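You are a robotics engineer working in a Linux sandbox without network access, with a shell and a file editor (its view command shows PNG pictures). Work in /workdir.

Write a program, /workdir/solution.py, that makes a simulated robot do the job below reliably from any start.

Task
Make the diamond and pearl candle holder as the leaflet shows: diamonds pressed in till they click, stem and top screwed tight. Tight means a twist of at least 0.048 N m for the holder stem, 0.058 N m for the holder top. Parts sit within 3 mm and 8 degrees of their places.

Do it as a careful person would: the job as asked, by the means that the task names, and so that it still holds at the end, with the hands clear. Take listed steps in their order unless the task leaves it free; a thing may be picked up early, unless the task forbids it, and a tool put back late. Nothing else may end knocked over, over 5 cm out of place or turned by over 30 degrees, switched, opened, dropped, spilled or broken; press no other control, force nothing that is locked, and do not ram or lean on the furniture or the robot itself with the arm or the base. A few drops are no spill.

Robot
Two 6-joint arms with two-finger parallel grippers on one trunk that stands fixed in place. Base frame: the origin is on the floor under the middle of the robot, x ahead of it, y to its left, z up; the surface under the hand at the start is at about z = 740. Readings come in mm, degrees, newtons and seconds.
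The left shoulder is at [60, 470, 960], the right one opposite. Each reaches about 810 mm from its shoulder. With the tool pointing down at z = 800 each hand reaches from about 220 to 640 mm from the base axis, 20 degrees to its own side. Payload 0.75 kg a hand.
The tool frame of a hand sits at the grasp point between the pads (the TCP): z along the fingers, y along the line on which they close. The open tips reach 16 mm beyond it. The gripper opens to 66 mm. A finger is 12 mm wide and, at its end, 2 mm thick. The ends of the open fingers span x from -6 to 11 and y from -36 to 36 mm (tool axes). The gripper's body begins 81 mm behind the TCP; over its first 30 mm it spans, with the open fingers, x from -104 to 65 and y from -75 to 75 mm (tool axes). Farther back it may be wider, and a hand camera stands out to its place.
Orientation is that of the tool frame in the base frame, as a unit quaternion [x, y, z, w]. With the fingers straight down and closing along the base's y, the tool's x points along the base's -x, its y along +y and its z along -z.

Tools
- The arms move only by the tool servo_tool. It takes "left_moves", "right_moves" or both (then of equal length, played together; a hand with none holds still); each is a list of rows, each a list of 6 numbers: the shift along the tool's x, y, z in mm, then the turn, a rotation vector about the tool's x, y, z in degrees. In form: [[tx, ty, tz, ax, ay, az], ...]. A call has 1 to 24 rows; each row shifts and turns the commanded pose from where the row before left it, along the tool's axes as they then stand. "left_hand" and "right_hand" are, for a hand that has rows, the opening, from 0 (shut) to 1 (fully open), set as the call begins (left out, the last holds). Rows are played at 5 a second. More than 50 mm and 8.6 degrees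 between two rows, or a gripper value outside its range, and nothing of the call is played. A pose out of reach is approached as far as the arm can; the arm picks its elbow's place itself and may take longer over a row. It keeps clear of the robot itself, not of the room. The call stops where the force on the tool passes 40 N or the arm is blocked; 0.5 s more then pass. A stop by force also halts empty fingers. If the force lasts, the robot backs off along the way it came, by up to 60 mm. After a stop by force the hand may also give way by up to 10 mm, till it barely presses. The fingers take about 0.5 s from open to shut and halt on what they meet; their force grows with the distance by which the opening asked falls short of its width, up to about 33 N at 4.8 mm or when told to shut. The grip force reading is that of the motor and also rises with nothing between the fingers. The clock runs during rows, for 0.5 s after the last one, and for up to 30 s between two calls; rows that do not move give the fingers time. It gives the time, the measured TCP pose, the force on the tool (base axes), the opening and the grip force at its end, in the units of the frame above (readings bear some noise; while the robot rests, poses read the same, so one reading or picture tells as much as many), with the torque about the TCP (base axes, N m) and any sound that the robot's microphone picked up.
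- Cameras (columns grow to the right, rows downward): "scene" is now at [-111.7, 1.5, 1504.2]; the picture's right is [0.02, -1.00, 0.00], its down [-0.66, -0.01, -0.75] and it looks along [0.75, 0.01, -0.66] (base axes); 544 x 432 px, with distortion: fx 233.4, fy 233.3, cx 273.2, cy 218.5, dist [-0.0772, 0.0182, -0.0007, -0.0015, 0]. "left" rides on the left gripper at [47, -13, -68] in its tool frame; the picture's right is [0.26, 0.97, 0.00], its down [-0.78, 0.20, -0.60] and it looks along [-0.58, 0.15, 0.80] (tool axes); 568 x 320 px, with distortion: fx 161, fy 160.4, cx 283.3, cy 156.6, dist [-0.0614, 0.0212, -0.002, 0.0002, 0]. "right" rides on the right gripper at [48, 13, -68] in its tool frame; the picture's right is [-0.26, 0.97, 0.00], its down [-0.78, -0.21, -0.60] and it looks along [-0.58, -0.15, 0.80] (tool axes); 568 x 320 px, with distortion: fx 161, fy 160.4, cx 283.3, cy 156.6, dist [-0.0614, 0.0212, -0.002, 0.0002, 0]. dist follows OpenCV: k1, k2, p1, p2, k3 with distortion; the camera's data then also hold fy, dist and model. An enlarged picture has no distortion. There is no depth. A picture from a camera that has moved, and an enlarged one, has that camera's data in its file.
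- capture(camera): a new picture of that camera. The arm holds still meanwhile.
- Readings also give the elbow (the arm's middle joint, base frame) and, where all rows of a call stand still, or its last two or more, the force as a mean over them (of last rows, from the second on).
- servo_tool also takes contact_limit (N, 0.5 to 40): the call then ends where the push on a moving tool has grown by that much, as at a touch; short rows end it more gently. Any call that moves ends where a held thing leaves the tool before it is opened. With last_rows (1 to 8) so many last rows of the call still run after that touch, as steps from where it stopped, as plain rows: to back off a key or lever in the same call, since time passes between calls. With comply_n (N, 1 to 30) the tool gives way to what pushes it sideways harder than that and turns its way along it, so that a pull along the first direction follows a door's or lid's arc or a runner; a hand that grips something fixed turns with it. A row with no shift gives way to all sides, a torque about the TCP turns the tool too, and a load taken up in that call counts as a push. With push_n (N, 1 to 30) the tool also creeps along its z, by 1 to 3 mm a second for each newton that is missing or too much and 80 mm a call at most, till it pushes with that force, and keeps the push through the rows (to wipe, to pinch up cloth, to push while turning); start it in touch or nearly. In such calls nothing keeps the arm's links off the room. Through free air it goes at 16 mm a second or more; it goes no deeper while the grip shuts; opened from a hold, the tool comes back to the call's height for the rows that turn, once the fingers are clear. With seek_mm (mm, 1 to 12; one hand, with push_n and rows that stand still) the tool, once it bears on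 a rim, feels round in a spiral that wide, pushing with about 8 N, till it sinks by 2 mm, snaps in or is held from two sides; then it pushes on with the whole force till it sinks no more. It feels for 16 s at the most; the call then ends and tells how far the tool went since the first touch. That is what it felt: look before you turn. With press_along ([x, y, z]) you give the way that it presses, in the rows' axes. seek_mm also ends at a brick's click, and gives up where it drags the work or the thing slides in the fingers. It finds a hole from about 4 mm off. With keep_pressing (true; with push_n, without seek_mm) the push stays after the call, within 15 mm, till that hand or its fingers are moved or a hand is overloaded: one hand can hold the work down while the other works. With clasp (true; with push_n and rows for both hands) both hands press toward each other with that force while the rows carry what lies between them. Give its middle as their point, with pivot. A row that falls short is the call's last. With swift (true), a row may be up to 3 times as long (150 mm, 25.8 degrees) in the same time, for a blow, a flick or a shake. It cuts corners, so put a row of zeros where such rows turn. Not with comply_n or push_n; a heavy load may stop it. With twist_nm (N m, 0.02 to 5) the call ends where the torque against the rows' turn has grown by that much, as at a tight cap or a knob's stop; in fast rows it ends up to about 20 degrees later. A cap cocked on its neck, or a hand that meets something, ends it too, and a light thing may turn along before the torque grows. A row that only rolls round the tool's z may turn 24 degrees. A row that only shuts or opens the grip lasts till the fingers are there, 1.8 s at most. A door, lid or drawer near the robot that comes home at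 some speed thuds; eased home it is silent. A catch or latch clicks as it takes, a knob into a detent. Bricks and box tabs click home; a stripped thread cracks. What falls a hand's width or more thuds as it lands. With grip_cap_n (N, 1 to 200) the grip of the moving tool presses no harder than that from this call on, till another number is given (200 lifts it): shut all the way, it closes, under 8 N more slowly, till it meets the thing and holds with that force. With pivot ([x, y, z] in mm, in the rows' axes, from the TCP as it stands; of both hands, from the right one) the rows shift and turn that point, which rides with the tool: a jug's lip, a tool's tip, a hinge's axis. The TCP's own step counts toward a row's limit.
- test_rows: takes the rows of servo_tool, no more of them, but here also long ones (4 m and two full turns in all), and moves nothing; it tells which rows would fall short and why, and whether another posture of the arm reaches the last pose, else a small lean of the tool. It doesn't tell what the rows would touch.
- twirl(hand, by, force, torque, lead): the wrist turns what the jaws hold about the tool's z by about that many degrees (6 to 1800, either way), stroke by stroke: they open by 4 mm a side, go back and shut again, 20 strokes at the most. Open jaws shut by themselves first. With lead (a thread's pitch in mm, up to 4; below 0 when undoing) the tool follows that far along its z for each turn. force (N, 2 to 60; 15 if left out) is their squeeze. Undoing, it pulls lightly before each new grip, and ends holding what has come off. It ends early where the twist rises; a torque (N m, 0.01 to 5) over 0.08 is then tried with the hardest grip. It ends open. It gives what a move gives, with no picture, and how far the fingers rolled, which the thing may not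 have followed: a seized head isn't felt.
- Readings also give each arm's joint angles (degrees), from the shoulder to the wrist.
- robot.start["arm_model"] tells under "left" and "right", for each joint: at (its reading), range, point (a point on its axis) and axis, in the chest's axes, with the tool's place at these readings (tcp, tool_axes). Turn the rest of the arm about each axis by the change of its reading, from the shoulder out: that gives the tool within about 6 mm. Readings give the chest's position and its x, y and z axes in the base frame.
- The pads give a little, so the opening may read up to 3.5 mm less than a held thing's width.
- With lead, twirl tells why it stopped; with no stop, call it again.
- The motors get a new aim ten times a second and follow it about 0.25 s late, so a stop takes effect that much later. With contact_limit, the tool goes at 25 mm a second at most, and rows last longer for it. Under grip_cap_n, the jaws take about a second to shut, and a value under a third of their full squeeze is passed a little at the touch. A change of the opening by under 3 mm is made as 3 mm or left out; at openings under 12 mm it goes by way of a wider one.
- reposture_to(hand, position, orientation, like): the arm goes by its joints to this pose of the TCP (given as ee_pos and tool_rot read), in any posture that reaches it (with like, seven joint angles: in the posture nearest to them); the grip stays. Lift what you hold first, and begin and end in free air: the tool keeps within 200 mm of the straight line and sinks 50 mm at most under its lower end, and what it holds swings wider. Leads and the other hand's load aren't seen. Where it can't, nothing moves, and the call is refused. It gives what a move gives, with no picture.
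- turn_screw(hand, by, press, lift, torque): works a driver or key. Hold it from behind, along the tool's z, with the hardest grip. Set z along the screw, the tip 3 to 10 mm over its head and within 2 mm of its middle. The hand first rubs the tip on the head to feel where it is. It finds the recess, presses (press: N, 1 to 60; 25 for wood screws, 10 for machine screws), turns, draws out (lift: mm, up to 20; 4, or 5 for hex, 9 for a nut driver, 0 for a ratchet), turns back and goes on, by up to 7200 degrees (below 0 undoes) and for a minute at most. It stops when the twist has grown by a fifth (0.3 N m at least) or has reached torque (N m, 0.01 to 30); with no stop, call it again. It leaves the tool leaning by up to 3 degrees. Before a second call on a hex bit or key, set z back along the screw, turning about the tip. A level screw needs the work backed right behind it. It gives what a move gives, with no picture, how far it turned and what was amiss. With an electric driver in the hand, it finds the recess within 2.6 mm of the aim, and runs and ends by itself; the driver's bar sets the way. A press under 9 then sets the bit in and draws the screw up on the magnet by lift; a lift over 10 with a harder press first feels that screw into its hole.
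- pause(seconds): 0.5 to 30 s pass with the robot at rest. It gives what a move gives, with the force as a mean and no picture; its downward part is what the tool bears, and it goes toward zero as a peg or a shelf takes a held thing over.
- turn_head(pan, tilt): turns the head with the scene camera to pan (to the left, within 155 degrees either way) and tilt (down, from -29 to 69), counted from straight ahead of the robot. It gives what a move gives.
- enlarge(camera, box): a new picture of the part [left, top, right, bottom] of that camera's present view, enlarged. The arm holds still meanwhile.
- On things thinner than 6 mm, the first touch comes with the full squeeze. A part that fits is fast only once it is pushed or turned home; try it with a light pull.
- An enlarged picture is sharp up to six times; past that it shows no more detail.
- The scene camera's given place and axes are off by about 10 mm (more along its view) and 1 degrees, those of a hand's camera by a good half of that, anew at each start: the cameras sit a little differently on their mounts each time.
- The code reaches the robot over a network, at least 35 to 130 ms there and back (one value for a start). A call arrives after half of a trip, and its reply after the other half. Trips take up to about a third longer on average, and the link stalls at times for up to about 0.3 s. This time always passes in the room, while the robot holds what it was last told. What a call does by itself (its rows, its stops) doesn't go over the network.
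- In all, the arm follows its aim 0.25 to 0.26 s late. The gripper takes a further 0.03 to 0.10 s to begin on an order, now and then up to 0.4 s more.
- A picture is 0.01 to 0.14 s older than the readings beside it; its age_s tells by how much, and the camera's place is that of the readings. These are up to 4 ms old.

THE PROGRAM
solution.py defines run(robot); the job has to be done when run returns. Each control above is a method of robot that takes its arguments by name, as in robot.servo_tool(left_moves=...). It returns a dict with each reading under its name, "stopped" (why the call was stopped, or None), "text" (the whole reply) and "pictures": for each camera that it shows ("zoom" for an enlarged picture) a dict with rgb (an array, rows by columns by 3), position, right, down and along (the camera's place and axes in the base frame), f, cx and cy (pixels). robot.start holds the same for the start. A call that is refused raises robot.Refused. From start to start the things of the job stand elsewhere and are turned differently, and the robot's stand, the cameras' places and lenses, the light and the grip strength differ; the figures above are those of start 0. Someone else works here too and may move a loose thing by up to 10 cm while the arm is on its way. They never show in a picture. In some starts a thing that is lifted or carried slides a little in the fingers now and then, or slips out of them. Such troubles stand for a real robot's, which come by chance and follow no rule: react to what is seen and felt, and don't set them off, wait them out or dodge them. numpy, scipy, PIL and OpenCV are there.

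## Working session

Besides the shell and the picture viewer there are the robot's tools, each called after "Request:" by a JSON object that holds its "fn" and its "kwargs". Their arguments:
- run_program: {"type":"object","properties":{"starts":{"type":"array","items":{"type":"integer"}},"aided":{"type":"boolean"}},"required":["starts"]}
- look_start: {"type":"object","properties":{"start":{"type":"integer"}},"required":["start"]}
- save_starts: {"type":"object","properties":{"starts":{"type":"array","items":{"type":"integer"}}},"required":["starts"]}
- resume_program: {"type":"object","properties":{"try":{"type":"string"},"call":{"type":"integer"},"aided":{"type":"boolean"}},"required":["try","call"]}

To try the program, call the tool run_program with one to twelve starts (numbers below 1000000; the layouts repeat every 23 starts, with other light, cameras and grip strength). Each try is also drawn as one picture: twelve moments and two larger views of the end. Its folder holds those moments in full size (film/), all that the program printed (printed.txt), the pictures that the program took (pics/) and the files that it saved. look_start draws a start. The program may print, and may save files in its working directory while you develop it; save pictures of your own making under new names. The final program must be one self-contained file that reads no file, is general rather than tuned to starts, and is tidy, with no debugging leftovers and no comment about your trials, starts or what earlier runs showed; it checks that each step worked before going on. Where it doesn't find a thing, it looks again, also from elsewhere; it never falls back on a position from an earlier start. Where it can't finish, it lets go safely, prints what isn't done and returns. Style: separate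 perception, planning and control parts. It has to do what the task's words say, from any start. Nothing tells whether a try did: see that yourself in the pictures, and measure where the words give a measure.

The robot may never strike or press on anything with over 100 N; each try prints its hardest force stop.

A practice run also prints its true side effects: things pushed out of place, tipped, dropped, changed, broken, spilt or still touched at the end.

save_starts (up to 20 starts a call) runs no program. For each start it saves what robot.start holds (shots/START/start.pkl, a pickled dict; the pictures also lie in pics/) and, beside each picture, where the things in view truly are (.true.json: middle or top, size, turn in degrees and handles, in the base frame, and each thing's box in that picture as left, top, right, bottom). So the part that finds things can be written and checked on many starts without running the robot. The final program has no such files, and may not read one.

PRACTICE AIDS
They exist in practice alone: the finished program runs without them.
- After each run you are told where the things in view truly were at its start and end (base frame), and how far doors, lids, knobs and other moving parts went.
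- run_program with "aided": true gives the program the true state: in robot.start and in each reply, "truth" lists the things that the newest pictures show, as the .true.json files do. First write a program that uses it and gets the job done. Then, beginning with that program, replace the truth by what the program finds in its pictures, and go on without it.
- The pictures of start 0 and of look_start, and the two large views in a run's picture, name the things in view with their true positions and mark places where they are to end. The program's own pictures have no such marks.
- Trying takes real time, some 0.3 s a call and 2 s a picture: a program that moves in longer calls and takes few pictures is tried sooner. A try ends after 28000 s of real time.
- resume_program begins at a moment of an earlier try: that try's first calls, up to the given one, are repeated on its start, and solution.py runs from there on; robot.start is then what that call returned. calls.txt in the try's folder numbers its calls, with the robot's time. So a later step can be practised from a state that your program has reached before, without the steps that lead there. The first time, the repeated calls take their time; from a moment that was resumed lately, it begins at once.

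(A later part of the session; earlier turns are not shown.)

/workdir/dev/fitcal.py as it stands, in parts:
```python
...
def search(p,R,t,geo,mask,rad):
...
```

```bash
cd /workdir; cat dev/devlib.py dev/devrun.py dev/sub.py dev/f.sh
```

```text
import pickle as _pickle, time as _time
np.set_printoptions(precision=2,suppress=True,linewidth=200)
DOWN=np.diag([-1.,1,-1])
def ori(yaw=0,pitch=0,roll=0): return rotation([0,0,yaw])@DOWN@rotation([0,pitch,0])@rotation([roll,0,0])
_out=None
def P(*a):
    global _out
    if _out is None: _out=open('o.txt','w')
    print(*a,file=_out,flush=True)
def trace(*a): P(*a)
def _strip(r):
    r=dict(r); r['pictures']={k:{a:b for a,b in p.items() if a!='rgb'} for k,p in (r.get('pictures') or {}).items()}; return r
class Logged:
    def __init__(s,robot):
        s._r=robot; s.start=robot.start; s.Refused=robot.Refused; s._f=open('log.pks','wb'); s.n=0; s.last=robot.start; s.truth=robot.start.get('truth'); s.time=0
        _pickle.dump(('start',{},_strip(robot.start)),s._f)
    def __getattr__(s,name):
        def call(**kw):
            s.n+=1
            try: r=getattr(s._r,name)(**kw)
            except s.Refused as e:
                _pickle.dump((name,kw,str(e)),s._f); s._f.flush(); raise
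            _pickle.dump((name,kw,_strip(r)),s._f); s._f.flush(); s.last=r; s.time=r.get('time',s.time)
            if r.get('truth') is not None: s.truth=r['truth']
            return r
        return call


# ---------------- development wrapper
import os as _os, io as _io, traceback as _tb
_R=None; _n=[0]; _t0=_time.process_time(); _w0=_time.time()
def P(*a):
    global _out
    if _out is None: _out=open('o.txt','w')
    print('[%d]'%(_R.n+_R.base) if _R else '',*a,file=_out,flush=True)
_NAMES={'holder foot':'holder foot','white pearl':'large white pearl','pink pearl':'large pink pearl','pearl band':'pearl band','candle':'votive candle','diamond':'large diamond','holder stem':'holder stem','holder top':'holder top'}
_OFF={'holder foot':-9,'diamond':3.6,'candle':-7.6}
def _truth(part,T):
    c=T[:3,3]-T[:3,2]*_OFF.get(part.kind.name,0); o=[t for t in _R.fresh or [] if t['name']==_NAMES[part.kind.name]]
    if not o: return ''
    t=min(o,key=lambda t:np.linalg.norm(np.array(t['centre'])-c))
    return 'err %s truetilt %s'%((c-np.array(t['centre'])).round(1),t['tilt'])+(' yawerr %.0f'%wrap(azimuth_of(T[:3,0])-t['yaw'],60) if part.kind is FOOT else '')
def _draw(name,views,shape,T,T0=None):
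    ims=[]
    for v in views:
        im=cv2.resize(v.rgb[...,::-1],None,fx=1,fy=1)
        for U,c in((T0,(0,0,255)),(T,(0,255,0))):
            if U is None: continue
            for u in visible_contour(v,shape,U).pixels[::2]: cv2.circle(im,tuple(np.rint(u*16).astype(int)),10,c,-1,cv2.LINE_AA,4)
        ims.append(im)
    _os.makedirs('fits',exist_ok=True); cv2.imwrite('fits/%04d_%s.jpg'%(_R.n+_R.base,name.split()[0]),np.hstack(ims))
def trace_fit(name,fit,part,views,frame=np.eye(4)):
    T=frame@fit.T
    P(name,'sup %.2f n %d'%(fit.support,fit.count),'at',T[:3,3].round(1),'tilt %.0f'%angle_between(T[:3,2],Z),'moved',(fit.T[:3,3]-part.position).round(1),'%.0f deg'%angle_between(fit.T[:3,2],part.axis),_truth(part,T))
    _draw(name,views,part.kind.shape,T)
    _os.makedirs('cases',exist_ok=True)
    _dump((name,fit,Part(part.kind,part.T.copy()),views,_J.scene,_R.fresh,[a.held for a in _J.rig.arms]),'cases/%04d_%s.pkl'%(_R.n+_R.base,name.split()[0]),True)
def trace_trouble(t): P('TROUBLE',t,'' if isinstance(t,Trouble) else _tb.format_exc())
def trace_view(v):
    _os.makedirs('fits',exist_ok=True); cv2.imwrite('fits/%04d_map.jpg'%(_R.n+_R.base),v.rgb[...,::-1])
    _os.makedirs('cases',exist_ok=True); _dump((v,_J.scene,_R.whole if v.camera=='scene' else _R.fresh),'cases/%04d_map.pkl'%(_R.n+_R.base),True)
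def trace_truth(name,arm,T,point=(0,0,0)):
    P(name,'miss',arm.miss(T,point).round(1),'F',_R.readings[arm.side+'_force'],'gap',arm.gap,_R.readings['stopped'] or '')
def trace_turn(name,arm,reply):
    extra=''
    if _R.truth is not None:
        _R.capture(camera='scene'); t={u['name']:u for u in _R.fresh}; f=t.get('holder foot')
        extra=' '.join('%s %s yaw %.0f t%s'%(k[7:],t[k]['centre'],wrap(t[k]['yaw']-(f['yaw'] if f and k!='holder foot' else 0)),t[k]['tilt']) for k in('holder foot','holder stem','holder top') if k in t and t[k]['centre'][0]<430)
    P(name,arm.pose[:3,3].round(1),'F',reply[arm.side+'_force'],'Mz',reply[arm.side+'_wrist_torque'][2],'gap',arm.gap,(reply['stopped'] or '')[:60],extra)
def _singletons():
    d={('g',k):v for k,v in globals().items() if isinstance(v,(type,Kind,Stand))and getattr(v,'__module__',None)==Kind.__module__}
    d.update({('seat',i):s for i,s in enumerate(SEATS)}); d['robot']=_R; return d
class _Pk(_pickle.Pickler):
    def persistent_id(s,o): return s.ids.get(id(o))
    def reducer_override(s,o):
        if isinstance(o,Search): return (type(None),())
        if isinstance(o,View):
            st={k:v for k,v in o.__dict__.items() if k not in('gray','gradient','grain','sharpness')}
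            st['rgb']=None if not s.rgb else ('png',cv2.imencode('.png',o.rgb)[1].tobytes()); return (object.__new__,(View,),st)
        return NotImplemented
class _Un(_pickle.Unpickler):
    def persistent_load(s,k): return _singletons()[k]
def _dump(o,f,rgb=False):
    with open(f,'wb') as h: p=_Pk(h); p.ids={id(v):k for k,v in _singletons().items()}; p.rgb=rgb; p.dump(o)
def trace_step(job):
    k=len(job.steps); P('=== STEP',14-k,job.steps[0] and job.steps[0].name,'t %.0f cpu %.0f wall %.0f'%(_R.time,_time.process_time()-_t0,_time.time()-_w0))
    _dump((job,_R.n+_R.base,_R.readings),'step%02d.pkl'%(14-k))
class Logged2(Logged):
    base=0; fresh=None; whole=None
    def __getattr__(s,name):
        call=Logged.__getattr__(s,name)
        def f(**kw):
            r=call(**kw)
            if name in('capture','enlarge'): s.fresh=r.get('truth')
            else: s.readings=r
            if name=='capture': s.whole=r.get('truth')
            return r
        return f
_run=run
def run(robot):
    global _R,_J
    _R=Logged2(robot); _R.readings=robot.start
    if RESUME and robot.start.get('time',1)>0:
        _J,_R.base,_=_Un(open('/workdir/runs/'+RESUME,'rb')).load()
    else: _J=Job(_R)
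    try: _J.run()
    except Exception: P(_tb.format_exc()); raise
    P('END t %.0f cpu %.0f wall %.0f'%(_R.time,_time.process_time()-_t0,_time.time()-_w0),'left',len(_J.steps))
def sub(p,*pairs):
    p='/workdir/'+p; s=open(p).read()
    for a,b in zip(pairs[::2],pairs[1::2]):
        assert s.count(a)==1,(p,a,s.count(a))
        s=s.replace(a,b)
    open(p,'w').write(s)
f () 
{ 
    awk -F'[][]' -v a=$2 -v b=$3 '$2>=a && $2<=b' runs/$1/o.txt | grep -v "found\|\] holder" | cut -c1-${4:-190}
}
```

```bash
cd /workdir; for r in 037_start12 037_start13 037_start14 037_start15 037_start16 037_start18 037_start19; do echo == $r; grep "stroke" runs/$r/o.txt | awk '{print}' | sed -e 's/holder//g' | cut -c1-210 | awk '{ if ($3<150 || 1) print }' | sed -E 's/\[[-0-9. ]+\] F/F/' | sed -E 's/foot \[[^]]*\] //' | cut -c1-200 | tail -n 20 | grep -v "stroke 2[0-9][0-9] \|stroke 3[0-9][0-9] "; done
```

```text
== 037_start12
[483]   stroke 154 0.04 F [-0.6, 1.6, -0.8] Mz -0.05 gap 6.8 stopped in row 22 (left hand): the torque grew by the amount yaw -163 t0 stem [349.0, 6.0, 794.0] yaw 47
[494]   stroke 32 -0.07 F [-6.2, 8.2, -2.5] Mz -0.03 gap 6.5 stopped in row 14 (left hand): the torque grew by the amount yaw -163 t0 stem [349.0, 6.0, 794.0] yaw 47
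[498]   stroke 19 -0.13 F [-3.4, 4.6, 7.2] Mz 0.15 gap 6.5  yaw -163 t0 stem [349.0, 6.0, 794.0] yaw 46 t0
[712]   stroke 174 -0.13 F [-1.8, -3.2, 1.0] Mz -0.06 gap 44.2 stopped in row 24 (right hand): the torque grew by the amoun yaw -164 t0 top [349.0, 6.0, 854.0] yaw 8
[723]   stroke 27 -0.22 F [-7.9, -13.4, -5.0] Mz -0.05 gap 44.5 stopped in row 12 (right hand): the torque grew by the amoun yaw -164 t0 top [349.0, 5.0, 854.0] yaw 
[727]   stroke 5 -0.24 F [-2.9, -5.2, 4.3] Mz 0.18 gap 44.5  yaw -164 t0 top [349.0, 5.0, 854.0] yaw 57 t0
== 037_start13
[543]   stroke 170 -0.01 F [2.3, -4.1, -0.2] Mz -0.09 gap 6.7 stopped in row 24 (left hand): the torque grew by the amount yaw 76 t0 stem [343.0, -18.0, 794.0] yaw
[554]   stroke 15 -0.06 F [6.2, -11.3, 3.4] Mz -0.06 gap 6.7 stopped in row 8 (left hand): the torque grew by the amount  yaw 76 t0 stem [343.0, -18.0, 794.0] yaw 
[558]   stroke 20 -0.13 F [0.1, -2.1, 11.3] Mz 0.08 gap 6.7  yaw 76 t0 stem [343.0, -18.0, 794.0] yaw 143 t0
[777]   stroke 105 0.11 F [-5.1, -6.8, -3.0] Mz -0.05 gap 44.1 stopped in row 16 (right hand): the torque grew by the amoun yaw 76 t0 stem [344.0, -19.0, 794.0] ya
[788]   stroke 7 0.09 F [-4.3, -7.2, -2.8] Mz -0.05 gap 44.1 stopped in row 4 (right hand): the torque grew by the amount yaw 76 t0 stem [344.0, -19.0, 794.0] yaw 
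[792]   stroke 5 0.07 F [-2.0, -3.5, 5.4] Mz 0.21 gap 44.1  yaw 76 t0 stem [344.0, -19.0, 794.0] yaw 136 t0 top [344.0, -19.0, 854.0] yaw -173 t0
== 037_start14
[626]   stroke 107 -0.87 F [-4.0, 7.0, -1.4] Mz -0.09 gap 6.8 stopped in row 16 (left hand): the torque grew by the amount yaw -79 t0 stem [343.0, -2.0, 794.0] yaw 
[636]   stroke 45 -1.02 F [0.6, -1.2, 13.0] Mz 0.03 gap 6.8  yaw -80 t0 stem [342.0, -2.0, 794.0] yaw 11 t0
[640]   stroke 19 -1.09 F [-4.3, 4.8, 7.1] Mz 0.07 gap 6.8  yaw -80 t0 stem [343.0, -2.0, 794.0] yaw 10 t0
[855]   stroke 122 0.05 F [-5.6, -8.6, -3.2] Mz -0.03 gap 45.0 stopped in row 18 (right hand): the torque grew by the amoun yaw -78 t0 stem [342.0, -3.0, 794.0] yaw
[866]   stroke 30 -0.05 F [-6.0, -8.8, -4.4] Mz -0.03 gap 44.3 stopped in row 13 (right hand): the torque grew by the amoun yaw -78 t0 stem [342.0, -3.0, 794.0] yaw
[870]   stroke 5 -0.07 F [-2.6, -5.7, 5.4] Mz 0.1 gap 44.3  yaw -78 t0 stem [342.0, -3.0, 794.0] yaw 2 t0 top [341.0, -3.0, 854.0] yaw 164 t0
== 037_start15
[515]   stroke 155 0.04 F [2.9, -7.4, 2.6] Mz -0.12 gap 6.8 stopped in row 22 (left hand): the torque grew by the amount yaw -83 t0 stem [344.0, -4.0, 794.0] yaw -2
[526]   stroke 44 -0.11 F [1.3, -0.9, 13.8] Mz 0.13 gap 6.5  yaw -83 t0 stem [344.0, -4.0, 794.0] yaw -24 t0
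[530]   stroke 19 -0.18 F [-4.7, 7.5, 8.1] Mz 0.17 gap 6.5  yaw -83 t0 stem [344.0, -4.0, 794.0] yaw -32 t0
[736]   stroke 136 0.00 F [-6.6, -9.8, -3.9] Mz -0.01 gap 44.7 stopped in row 20 (right hand): the torque grew by the amoun yaw -86 t0 stem [343.0, -7.0, 794.0] yaw
[747]   stroke 7 -0.02 F [-5.6, -8.1, -3.8] Mz -0.03 gap 45.1 stopped in row 4 (right hand): the torque grew by the amount yaw -86 t0 stem [343.0, -7.0, 794.0] yaw 
[751]   stroke 5 -0.04 F [-0.2, -1.5, 5.8] Mz 0.11 gap 45.1  yaw -86 t0 stem [343.0, -7.0, 794.0] yaw -33 t0 top [343.0, -7.0, 854.0] yaw 106 t0
== 037_start16
[559]   stroke 146 0.07 F [2.3, -3.6, 1.4] Mz -0.1 gap 6.8 stopped in row 21 (left hand): the torque grew by the amount yaw 59 t0 stem [350.0, -16.0, 794.0] yaw 17
[570]   stroke 37 -0.06 F [-8.1, 12.8, -2.2] Mz -0.07 gap 6.8 stopped in row 17 (left hand): the torque grew by the amount yaw 60 t0 stem [350.0, -15.0, 794.0] yaw
[574]   stroke 19 -0.13 F [1.6, -3.0, 8.7] Mz 0.12 gap 6.8  yaw 60 t0 stem [350.0, -15.0, 794.0] yaw 165 t0
[797]   stroke 114 0.08 F [-0.9, -0.6, 2.0] Mz -0.06 gap 44.2 stopped in row 17 (right hand): the torque grew by the amoun yaw 60 t0 stem [350.0, -15.0, 794.0] yaw
[807]   stroke 14 0.03 F [-3.9, -7.4, -2.9] Mz 0.01 gap 45.0 stopped in row 7 (right hand): the torque grew by the amount yaw 60 t0 stem [350.0, -16.0, 794.0] yaw 
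[811]   stroke 5 0.01 F [0.7, 1.6, 8.2] Mz 0.1 gap 45.0  yaw 60 t0 stem [350.0, -16.0, 794.0] yaw 160 t0 top [350.0, -16.0, 854.0] yaw -44 t0
== 037_start18
[463]   stroke 150 0.06 F [-6.1, 10.8, -1.3] Mz -0.07 gap 6.6 stopped in row 21 (left hand): the torque grew by the amount yaw -99 t0 stem [344.0, 2.0, 794.0] yaw -1
[473]   stroke 42 -0.09 F [-6.3, 8.7, -2.9] Mz -0.02 gap 6.6 stopped in row 18 (left hand): the torque grew by the amount yaw -99 t0 stem [343.0, 3.0, 794.0] yaw -13
[477]   stroke 19 -0.15 F [-1.7, 2.6, 9.0] Mz 0.1 gap 6.6  yaw -99 t0 stem [343.0, 3.0, 794.0] yaw -21 t0
[709]   stroke 140 -0.01 F [-5.9, -9.8, -4.0] Mz -0.03 gap 44.4 stopped in row 20 (right hand): the torque grew by the amoun yaw -98 t0 stem [343.0, 3.0, 794.0] yaw 
[720]   stroke 6 -0.03 F [-6.9, -10.9, -3.2] Mz -0.05 gap 45.0 stopped in row 4 (right hand): the torque grew by the amount yaw -98 t0 stem [343.0, 3.0, 794.0] yaw -
[724]   stroke 5 -0.05 F [0.7, 0.5, 7.1] Mz 0.15 gap 45.0  yaw -98 t0 stem [343.0, 2.0, 794.0] yaw -23 t0 top [343.0, 2.0, 854.0] yaw -60 t0
== 037_start19
[482]   stroke 24 -0.58 F [-0.6, 0.7, -0.5] Mz -0.09 gap 6.6 stopped in row 5 (left hand): the torque grew by the amount  yaw -31 t0 stem [339.0, 0.0, 794.0] yaw -97
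[493]   stroke 44 -0.73 F [-0.1, 2.8, 12.6] Mz 0.1 gap 6.6  yaw -31 t0 stem [338.0, 0.0, 794.0] yaw -97 t0
[497]   stroke 19 -0.80 F [0.9, -3.0, 9.4] Mz 0.11 gap 6.6  yaw -31 t0 stem [338.0, 0.0, 794.0] yaw -101 t0
[693]   stroke 108 0.10 F [-6.0, -10.3, -3.4] Mz 0.0 gap 44.4 stopped in row 16 (right hand): the torque grew by the amoun yaw -32 t0 stem [336.0, -2.0, 794.0] yaw 
[703]   stroke 4 0.08 F [-5.5, -7.9, -4.0] Mz 0.02 gap 45.1 stopped in row 3 (right hand): the torque grew by the amount yaw -32 t0 stem [336.0, -3.0, 794.0] yaw -1
[707]   stroke 5 0.07 F [-1.7, -4.5, 4.9] Mz 0.18 gap 45.1  yaw -32 t0 stem [336.0, -3.0, 794.0] yaw -102 t0 top [336.0, -3.0, 854.0] yaw 10 t0
```

```bash
cd /workdir; cat > dev/t40.py <<'E'
import re,sys,glob
for r in sorted(glob.glob('runs/'+sys.argv[1])):
    L=[l for l in open(r+'/o.txt') if ' stroke ' in l]
    out={'stem':[],'top':[]}
    for l in L:
        gap=float(re.search(r'gap ([\d.]+)',l).group(1)); k='stem' if gap<20 else 'top'
        m=re.search(k+r' \[[^]]*\] yaw (-?\d+)',l)
        out[k].append((int(l.split()[2]),m and int(m.group(1)),float(re.search(r'Mz (\S+)',l).group(1)),'torque' in l))
    for k,v in out.items():
        s=''
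        for i,(a,y,mz,st) in enumerate(v):
            d=None if i==0 or y is None or v[i-1][1] is None else (v[i-1][1]-y+30)%360-30
            s+=' %d/%s%s(%.2f)'%(a,d,'*' if st else '',mz)
        print(r[5:],k,s)
E
python3 dev/t40.py '03[67]*'
```

```text
036_start10 stem  309/None(0.04) 309/309(0.01) 309/309(0.06) 309/146(0.09) 77/0*(-0.09) 14/0*(-0.11) 20/1(0.11)
036_start10 top  310/None(0.00) 310/311(0.01) 310/311(0.04) 104/104*(-0.03) 15/15*(-0.03) 4/3(0.23)
036_start11 stem  309/None(0.03) 309/309(0.02) 309/307(0.00) 309/149(0.10) 40/-6*(-0.10) 35/5*(-0.02) 19/2(0.11)
036_start11 top 
036_start4 stem  310/None(-0.02) 309/309(0.08) 309/308(0.01) 309/148(0.04) 143/0*(-0.03) 35/0*(-0.04) 19/3(0.07)
036_start4 top  310/None(0.00) 310/310(0.06) 310/310(0.01) 113/113*(-0.04) 1/2*(-0.07) 5/5(0.22)
036_start5 stem  309/None(0.03) 309/306(0.03) 309/306(0.05) 309/153(0.07) 309/7(0.10) 44/0(0.07) 19/0(0.10)
036_start5 top  310/None(0.04) 310/309(-0.01) 310/311(0.02) 109/109*(0.00) 3/3*(-0.07) 4/5(0.22)
036_start6 stem  309/None(0.07) 309/307(0.05) 310/307(-0.01) 155/146*(-0.15) 22/0*(-0.14) 19/7(0.12)
036_start6 top  310/None(0.04) 310/308(0.03) 310/309(0.00) 106/107*(-0.02) 3/3*(-0.05) 7/8*(-0.03) 5/5(0.14)
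036_start7 stem  310/None(-0.01) 309/309(-0.02) 310/308(-0.06) 309/147(0.06) 125/1*(-0.10) 44/0(0.06) 19/0(0.08)
036_start7 top 
036_start8 stem  309/None(0.04) 309/309(0.09) 309/308(0.03) 160/147*(-0.08) 45/0(0.08) 19/2(0.11)
036_start8 top  310/None(0.02) 310/310(-0.01) 309/310(0.09) 104/107*(-0.03) 1/2*(-0.02) 4/4(0.24)
036_start9 stem  310/None(0.02) 309/307(0.02) 309/307(0.04) 309/152(0.08) 93/0*(-0.05) 44/0(0.11) 19/0(0.12)
036_start9 top 
037_start12 stem  310/None(-0.01) 310/307(0.02) 309/308(0.04) 154/148*(-0.05) 32/0*(-0.03) 19/1(0.15)
037_start12 top  310/None(0.04) 309/311(0.03) 310/309(0.01) 174/173*(-0.06) 27/27*(-0.05) 5/5(0.18)
037_start13 stem  309/None(0.06) 309/307(0.05) 309/307(0.07) 170/147*(-0.09) 15/1*(-0.06) 20/3(0.08)
037_start13 top  310/None(0.03) 310/311(0.04) 310/310(0.00) 105/106*(-0.05) 7/7*(-0.05) 5/5(0.21)
037_start14 stem  309/None(-0.04) 309/308(-0.03) 309/308(-0.04) 309/151(0.07) 107/0*(-0.09) 45/-1(0.03) 19/1(0.07)
037_start14 top  309/None(0.04) 309/309(0.08) 310/309(-0.02) 122/123*(-0.03) 30/28*(-0.03) 5/5(0.10)
037_start15 stem  309/None(-0.01) 309/307(0.05) 309/307(-0.02) 155/146*(-0.12) 44/4(0.13) 19/8(0.17)
037_start15 top  309/None(0.07) 309/308(0.02) 310/306(0.02) 136/136*(-0.01) 7/7*(-0.03) 5/5(0.11)
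037_start16 stem  309/None(0.05) 309/308(0.04) 310/309(0.04) 146/140*(-0.10) 37/2*(-0.07) 19/6(0.12)
037_start16 top  310/None(0.02) 310/311(-0.01) 310/310(0.02) 114/114*(-0.06) 14/14*(0.01) 5/5(0.10)
037_start17 stem 
037_start17 top 
037_start18 stem  309/None(-0.01) 309/309(0.01) 309/308(0.03) 150/142*(-0.07) 42/1*(-0.02) 19/8(0.10)
037_start18 top  310/None(0.01) 310/308(-0.02) 310/308(0.02) 140/140*(-0.03) 6/6*(-0.05) 5/5(0.15)
037_start19 stem  310/None(-0.01) 309/307(-0.03) 309/307(0.06) 309/153(0.12) 24/0*(-0.09) 44/0(0.10) 19/4(0.11)
037_start19 top  310/None(-0.02) 310/307(0.02) 310/308(0.01) 108/108*(0.00) 4/4*(0.02) 5/5(0.18)
```

```bash
cd /workdir; cat > dev/t41.py <<'E'
import sys,glob,pickle
def load(f):
    h=open(f,'rb')
    while True:
        try: yield pickle.load(h)
        except EOFError: return
for r in sorted(glob.glob('runs/'+sys.argv[1])):
    s={'holder stem':[], 'holder top':[]}
    for i,(n,kw,rep) in enumerate(load(r+'/log.pks')):
        if isinstance(rep,dict) and n=='capture' and rep.get('truth'):
            t={u['name']:u for u in rep['truth']}
            f=t.get('holder foot')
            for k in s:
                if f and k in t and abs(t[k]['centre'][0]-f['centre'][0])<3 and abs(t[k]['centre'][1]-f['centre'][1])<3:
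                    s[k].append((i,round((t[k]['yaw']-f['yaw']+180)%360-180,1)))
    print(r[5:])
    for k in s: print('  ',k,s[k][3:])
E
python3 dev/t41.py '037_start1[2456]'
```

```text
037_start12
   holder stem [(483, 47.0), (494, 47.0), (498, 46.0), (507, 46.0), (546, 46.0), (580, 46.0), (621, 46.0)]
   holder top [(712, 89.0), (723, 62.0), (727, 57.0), (736, 57.0), (771, 57.0)]
037_start14
   holder stem [(615, 10.0), (626, 10.0), (636, 11.0), (640, 10.0), (649, 10.0), (686, 10.0), (727, 10.0), (761, 10.0), (818, 10.0), (831, 10.0), (843, 10.0), (855, 9.0), (866, 2.0), (870, 2.0), (880, 2.0), (915, 2.0)]
   holder top [(855, -163.0), (866, 169.0), (870, 164.0), (880, 163.0), (915, 164.0)]
037_start15
   holder stem [(515, -20.0), (526, -24.0), (530, -32.0), (542, -32.0), (577, -32.0), (611, -32.0), (647, -32.0), (699, -32.0), (712, -32.0), (724, -32.0), (736, -32.0), (747, -32.0), (751, -33.0), (760, -33.0), (793, -33.0)]
   holder top [(736, 118.0), (747, 111.0), (751, 106.0), (760, 106.0), (793, 106.0)]
037_start16
   holder stem [(559, 173.0), (570, 171.0), (574, 165.0), (583, 165.0), (623, 165.0), (664, 165.0), (709, 165.0), (759, 165.0), (772, 165.0), (785, 165.0), (797, 165.0), (807, 160.0), (811, 160.0), (820, 160.0), (856, 160.0)]
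   holder top [(797, -25.0), (807, -39.0), (811, -44.0), (820, -44.0), (856, -44.0)]
```

```bash
cd /workdir; python3 dev/t41.py '03[67]_start*' | grep -A1 start | grep -v "^--" | cut -c1-330; cat src/15_hand.py
```

```text
036_start10
   holder stem [(488, 28.0), (500, 28.0), (511, 28.0), (515, 27.0), (524, 27.0), (562, 27.0), (598, 27.0), (636, 27.0), (663, 27.0), (684, 27.0), (737, 27.0), (750, 27.0), (763, 27.0), (775, 26.0), (788, 21.0), (792, 21.0), (801, 21.0), (840, 21.0)]
036_start11
   holder stem [(427, 127.0), (438, 133.0), (449, 128.0), (453, 126.0), (462, 126.0), (496, 126.0), (525, 126.0), (550, 126.0), (691, 126.0), (832, 126.0), (973, 126.0), (1114, 126.0), (1255, 126.0), (1396, 126.0), (1537, 126.0), (1677, 126.0)]
036_start4
   holder stem [(614, -93.0), (625, -93.0), (635, -93.0), (639, -96.0), (648, -96.0), (689, -96.0), (743, -96.0), (784, -96.0), (833, -96.0), (846, -96.0), (858, -96.0), (870, -99.0), (881, -98.0), (885, -100.0), (894, -100.0), (927, -100.0)]
036_start5
   holder stem [(489, -27.0), (502, -34.0), (514, -34.0), (518, -34.0), (527, -34.0), (569, -34.0), (610, -34.0), (666, -34.0), (711, -34.0), (723, -34.0), (735, -34.0), (747, -33.0), (758, -34.0), (762, -35.0), (772, -34.0), (797, -34.0), (821, -34.0)]
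036_start6
   holder stem [(463, -166.0), (474, -166.0), (478, -173.0), (487, -173.0), (524, -173.0), (566, -173.0), (603, -173.0), (655, -173.0), (668, -173.0), (681, -173.0), (693, -173.0), (707, -173.0), (727, -175.0), (737, -179.0), (741, -179.0), (750, -179.0), (784, -179.0)]
036_start7
   holder stem [(663, -45.0), (675, -46.0), (686, -46.0), (690, -46.0), (699, -46.0), (729, -46.0), (750, -46.0), (777, -46.0), (800, -46.0), (825, -46.0), (846, -46.0), (871, -46.0), (892, -46.0), (917, -46.0), (938, -46.0), (963, -46.0)]
036_start8
   holder stem [(588, 144.0), (599, 144.0), (603, 142.0), (612, 142.0), (653, 142.0), (687, 142.0), (727, 142.0), (783, 142.0), (796, 142.0), (809, 142.0), (821, 135.0), (832, 136.0), (836, 136.0), (846, 136.0), (880, 136.0)]
036_start9
   holder stem [(522, -87.0), (534, -87.0), (545, -87.0), (549, -87.0), (558, -87.0), (595, -87.0), (629, -87.0), (663, -87.0), (871, -87.0), (1081, -87.0), (1290, -87.0), (1495, -87.0), (1697, -87.0), (1914, -87.0), (2127, -87.0), (2334, -87.0), (2555, -87.0), (2757, -87.0), (2982, -87.0)]
037_start12
   holder stem [(483, 47.0), (494, 47.0), (498, 46.0), (507, 46.0), (546, 46.0), (580, 46.0), (621, 46.0)]
037_start13
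   holder stem [(543, 147.0), (554, 146.0), (558, 143.0), (567, 143.0), (621, 143.0), (657, 143.0), (692, 143.0), (739, 144.0), (752, 144.0), (765, 144.0), (777, 136.0), (788, 136.0), (792, 136.0), (802, 136.0), (844, 136.0)]
037_start14
   holder stem [(615, 10.0), (626, 10.0), (636, 11.0), (640, 10.0), (649, 10.0), (686, 10.0), (727, 10.0), (761, 10.0), (818, 10.0), (831, 10.0), (843, 10.0), (855, 9.0), (866, 2.0), (870, 2.0), (880, 2.0), (915, 2.0)]
037_start15
   holder stem [(515, -20.0), (526, -24.0), (530, -32.0), (542, -32.0), (577, -32.0), (611, -32.0), (647, -32.0), (699, -32.0), (712, -32.0), (724, -32.0), (736, -32.0), (747, -32.0), (751, -33.0), (760, -33.0), (793, -33.0)]
037_start16
   holder stem [(559, 173.0), (570, 171.0), (574, 165.0), (583, 165.0), (623, 165.0), (664, 165.0), (709, 165.0), (759, 165.0), (772, 165.0), (785, 165.0), (797, 165.0), (807, 160.0), (811, 160.0), (820, 160.0), (856, 160.0)]
037_start17
   holder stem []
037_start18
   holder stem [(463, -12.0), (473, -13.0), (477, -21.0), (486, -21.0), (546, -21.0), (586, -21.0), (622, -21.0), (671, -22.0), (684, -22.0), (697, -22.0), (709, -22.0), (720, -22.0), (724, -23.0), (733, -23.0), (771, -23.0)]
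037_start19
   holder stem [(470, -97.0), (482, -97.0), (493, -97.0), (497, -101.0), (506, -101.0), (541, -101.0), (575, -101.0), (609, -101.0), (657, -101.0), (669, -102.0), (681, -102.0), (693, -101.0), (703, -102.0), (707, -102.0), (717, -102.0), (751, -102.0)]
# ======================================================================================
# The hand's own shape, in its tool frame
# ======================================================================================

OPENING = 66.0
TIP = 15.7
PAD_MIDDLE = 3.5
FINGERTIPS = np.array([4.2, 0.0, TIP])  # the middle of the shut fingers' end
# Cross sections of a finger: z, its span in x, and its span outward from half the opening.
FINGER = np.array([
    (-81.0, -22.0, 22.0, 6.0, 28.0),
    (-60.0, -28.0, 28.0, 6.0, 30.0),
    (-45.0, -23.0, 24.0, 6.0, 27.0),
    (-22.0, -14.3, 16.3, 3.8, 18.3),
    (TIP, -0.75, 9.2, -0.1, 1.65),
])


def finger_section(z):
    return [np.interp(z, FINGER[:, 0], FINGER[:, k]) for k in (1, 2, 3, 4)]


def finger_distance(points, gap):
    """Approximate signed distance of points from the nearer finger."""
    x, y, z = points[..., 0], np.abs(points[..., 1]) - gap / 2, points[..., 2]
    low, high, inner, outer = finger_section(z)
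    excess = np.stack([0.95 * np.maximum(low - x, x - high), np.maximum(inner - y, 0.94 * (y - outer)),
                       np.maximum(z - TIP, FINGER[0, 0] - z)])
    return np.linalg.norm(np.maximum(excess, 0), axis=0) + np.minimum(excess.max(0), 0)


def finger_ends(gap):
    """The two fingers' wedge-shaped ends as convex solids."""
    end = np.vstack([box(s[1:3], s[3:5] + gap / 2, s[:1]) for s in FINGER[-2:]])
    return [end, end * [1, -1, 1]]


@lru_cache(maxsize=64)
def hand_spheres(side, gap):
    """Spheres (x, y, z, radius) that stand for the hand in collision tests."""
    points = []
    for z in (TIP, 12, 8, 4, 0, -5, -10, -16, -23, -30, -40, -50, -60, -70):
        low, high, inner, outer = finger_section(z)
        points.append(box(np.linspace(low, high, 3 if z > -20 else 4), (gap / 2 + inner, gap / 2 + outer), (z,)))
    finger = np.vstack(points)
    groups = [
        (np.vstack([finger, finger * [1, -1, 1]]), 0.0),
        (box((-12, 12), (-62, -31, 0, 31, 62), (-98,)), 19.0),
        (box((56,), (-15 if side == "left" else 15,), (-82,)), 22.0),
        (box((-80, -50), (0,), (-114,)), 32.0),
        (box((0,), (0,), (-135, -170, -205)), 48.0),
    ]
    return np.vstack([np.c_[p, np.full(len(p), r)] for p, r in groups])
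```

```bash
cd /workdir; ls runs | tr '\n' ' '; cat runs/025_start3/o.txt | cut -c1-220 | tail -40
```

```text
002_start0 003_start0 004_start0 005_start2 005_start7 006_start2 007_start2 008_start2 009_start11 009_start2 009_start3 010_start2 010_start3 010_start7 011_start2 012_start2 013_start2 014_start2 014_start3 014_start8 015_start3 016_start3 017_start3 018_start3 019_start3 020_start3 021_start3 022_start3 023_start3 024_start3 025_start3 026_start3 027_start0 027_start1 027_start10 027_start11 027_start13 027_start16 027_start18 027_start4 027_start5 027_start6 028_start0 028_start11 028_start12 028_start13 028_start18 028_start8 029_start3 030_start13 030_start3 031_start3 032_start3 033_start13 033_start3 034_start0 034_start3 035_start0 035_start1 035_start2 035_start3 036_start10 036_start11 036_start4 036_start5 036_start6 036_start7 036_start8 036_start9 037_start12 037_start13 037_start14 037_start15 037_start16 037_start17 037_start18 037_start19 tw 0.04 turned 2 t730 [326.99   6.54 873.59] F [-3.8  8.2 -0.1] M [-0.31 -0.28 -0.06] gap 44.8 grip 18.5 stopped in row 3 (left hand): the torque grew by the amount asked; the commanded pose is now the measured one
     [([328.0, 8.0, 854.0], -109.0, 0), ([327.0, 8.0, 749.0], 171.0, 0), ([327.0, 8.0, 794.0], 150.0, 0)] 80.0
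     [([327.0, 8.0, 854.0], -109.0, 0), ([327.0, 8.0, 749.0], 171.0, 0), ([327.0, 8.0, 794.0], 150.0, 0)] 80.0
shut t736 [326.79   6.94 873.89] F [ 1.59 -3.05 -0.01] M [0.11 0.12 0.02] gap 44.8 grip 17.6 
tw 0.06 turned 2 t738 [327.09   7.14 873.98] F [-3.6  8.6  0.3] M [-0.35 -0.21 -0.11] gap 44.8 grip 17.2 stopped in row 3 (left hand): the torque grew by the amount asked; the commanded pose is now the measured one
     [([327.0, 8.0, 854.0], -110.0, 0), ([327.0, 8.0, 749.0], 171.0, 0), ([327.0, 8.0, 794.0], 150.0, 0)] 79.0
     [([327.0, 8.0, 854.0], -110.0, 0), ([327.0, 8.0, 749.0], 171.0, 0), ([327.0, 8.0, 794.0], 150.0, 0)] 79.0
shut t744 [326.99   7.42 874.2 ] F [ 1.53 -2.85  0.11] M [0.13 0.14 0.03] gap 44.4 grip 17.6 
tw 0.08 turned 4 t746 [327.09   7.53 874.19] F [-4.4  8.4 -0.3] M [-0.32 -0.27 -0.03] gap 44.4 grip 17.7 stopped in row 3 (left hand): the torque grew by the amount asked; the commanded pose is now the measured one
     [([327.0, 8.0, 854.0], -114.0, 0), ([327.0, 8.0, 749.0], 171.0, 0), ([327.0, 8.0, 794.0], 150.0, 0)] 75.0
     [([327.0, 8.0, 854.0], -114.0, 0), ([327.0, 8.0, 749.0], 171.0, 0), ([327.0, 8.0, 794.0], 150.0, 0)] 75.0
shut t752 [326.89   7.93 874.49] F [ 1.47 -2.63 -0.07] M [0.1  0.09 0.03] gap 44.0 grip 19.0 
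tw 0.10 turned 10 t756 [326.99   8.03 874.49] F [-4.8  9.1 -0.3] M [-0.29 -0.3  -0.03] gap 44.0 grip 19.1 stopped in row 6 (left hand): the torque grew by the amount asked; the commanded pose is now the measured one
     [([327.0, 8.0, 854.0], -123.0, 0), ([327.0, 8.0, 749.0], 171.0, 0), ([327.0, 8.0, 794.0], 150.0, 0)] 66.0
     [([327.0, 8.0, 854.0], -123.0, 0), ([327.0, 8.0, 749.0], 171.0, 0), ([327.0, 8.0, 794.0], 149.0, 0)] 66.0
SAVED t3 call 60
shut t762 [326.67   8.23 874.78] F [ 1.21 -2.32 -0.2 ] M [ 0.15  0.07 -0.02] gap 45.1 grip 17.9 
tw 0.13 turned 9 t766 [326.88   8.33 874.69] F [-4.5  7.5  0.4] M [-0.26 -0.32 -0.01] gap 45.1 grip 17.9 stopped in row 6 (left hand): the torque grew by the amount asked; the commanded pose is now the measured one
     [([327.0, 8.0, 854.0], -132.0, 0), ([327.0, 8.0, 749.0], 171.0, 0), ([327.0, 8.0, 794.0], 149.0, 0)] 57.0
     [([327.0, 8.0, 854.0], -132.0, 0), ([327.0, 8.0, 749.0], 171.0, 0), ([327.0, 8.0, 794.0], 149.0, 0)] 57.0
shut t772 [326.69   7.92 874.7 ] F [ 3.71 -6.34 -0.21] M [0.12 0.1  0.  ] gap 45.1 grip 18.0 
tw 0.16 turned 12 t777 [326.58   8.43 874.59] F [-4.6  8.1 -0.3] M [-0.33 -0.41 -0.09] gap 45.1 grip 18.1 stopped in row 9 (left hand): the torque grew by the amount asked; the commanded pose is now the measured one
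     [([327.0, 9.0, 854.0], -144.0, 0), ([327.0, 9.0, 749.0], 170.0, 0), ([327.0, 9.0, 794.0], 149.0, 0)] 46.0
     [([327.0, 9.0, 854.0], -144.0, 0), ([327.0, 9.0, 749.0], 170.0, 0), ([327.0, 9.0, 794.0], 149.0, 0)] 46.0
shut t782 [326.18   8.22 874.5 ] F [ 1.27 -2.36 -0.13] M [0.11 0.14 0.01] gap 44.4 grip 17.4 
tw 0.20 turned 5 t785 [326.18   8.52 874.5 ] F [-4.9  7.6  0.3] M [-0.27 -0.29 -0.02] gap 44.4 grip 17.3 stopped in row 4 (left hand): the torque grew by the amount asked; the commanded pose is now the measured one
     [([327.0, 9.0, 854.0], -148.0, 0), ([327.0, 9.0, 749.0], 170.0, 0), ([327.0, 9.0, 794.0], 148.0, 0)] 42.0
     [([327.0, 9.0, 854.0], -148.0, 0), ([327.0, 9.0, 749.0], 170.0, 0), ([327.0, 9.0, 794.0], 148.0, 0)] 42.0
shut t791 [326.08   8.62 874.7 ] F [ 1.51 -2.5  -0.05] M [0.08 0.09 0.02] gap 45.1 grip 19.1 
tw 0.25 turned 13 t795 [326.17   8.92 874.3 ] F [-5.3  8.5 -1. ] M [-0.29 -0.28 -0.13] gap 44.8 grip 17.9 stopped in row 9 (left hand): the torque grew by the amount asked; the commanded pose is now the measured one
     [([327.0, 9.0, 854.0], -157.0, 0), ([327.0, 9.0, 749.0], 169.0, 0), ([327.0, 9.0, 794.0], 149.0, 0)] 34.0
     [([326.0, 9.0, 854.0], -157.0, 0), ([326.0, 9.0, 749.0], 169.0, 0), ([326.0, 9.0, 794.0], 149.0, 0)] 34.0
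shut t801 [325.98   9.12 874.5 ] F [ 1.61 -2.67  0.04] M [0.06 0.07 0.03] gap 45.1 grip 18.3 
tw 0.30 turned 3 t803 [325.97   9.33 874.6 ] F [-4.4  9.   0.3] M [-0.29 -0.32 -0.15] gap 45.1 grip 18.7 stopped in row 4 (left hand): the torque grew by the amount asked; the commanded pose is now the measured one
     [([327.0, 9.0, 854.0], -159.0, 0), ([327.0, 9.0, 749.0], 169.0, 0), ([327.0, 9.0, 794.0], 148.0, 0)] 32.0
     [([326.0, 9.0, 854.0], -159.0, 0), ([326.0, 9.0, 749.0], 169.0, 0), ([326.0, 9.0, 794.0], 148.0, 0)] 32.0
shut t809 [325.97   9.22 874.9 ] F [-1.54  2.84  0.09] M [-0.17 -0.35 -0.03] gap 44.8 grip 18.1 
tw 0.40 turned 45 t818 [328.58  12.43 871.1 ] F [ 2.5 -4.4  7.9] M [ 0.12 -0.1   0.42] gap 44.4 grip 18.8 
     [([329.0, 14.0, 854.0], 174.0, 0), ([329.0, 14.0, 749.0], 149.0, 0), ([329.0, 14.0, 794.0], 128.0, 0)] 25.0
     [([329.0, 15.0, 854.0], 171.0, 0), ([329.0, 15.0, 749.0], 147.0, 0), ([329.0, 15.0, 794.0], 125.0, 0)] 24.0
```

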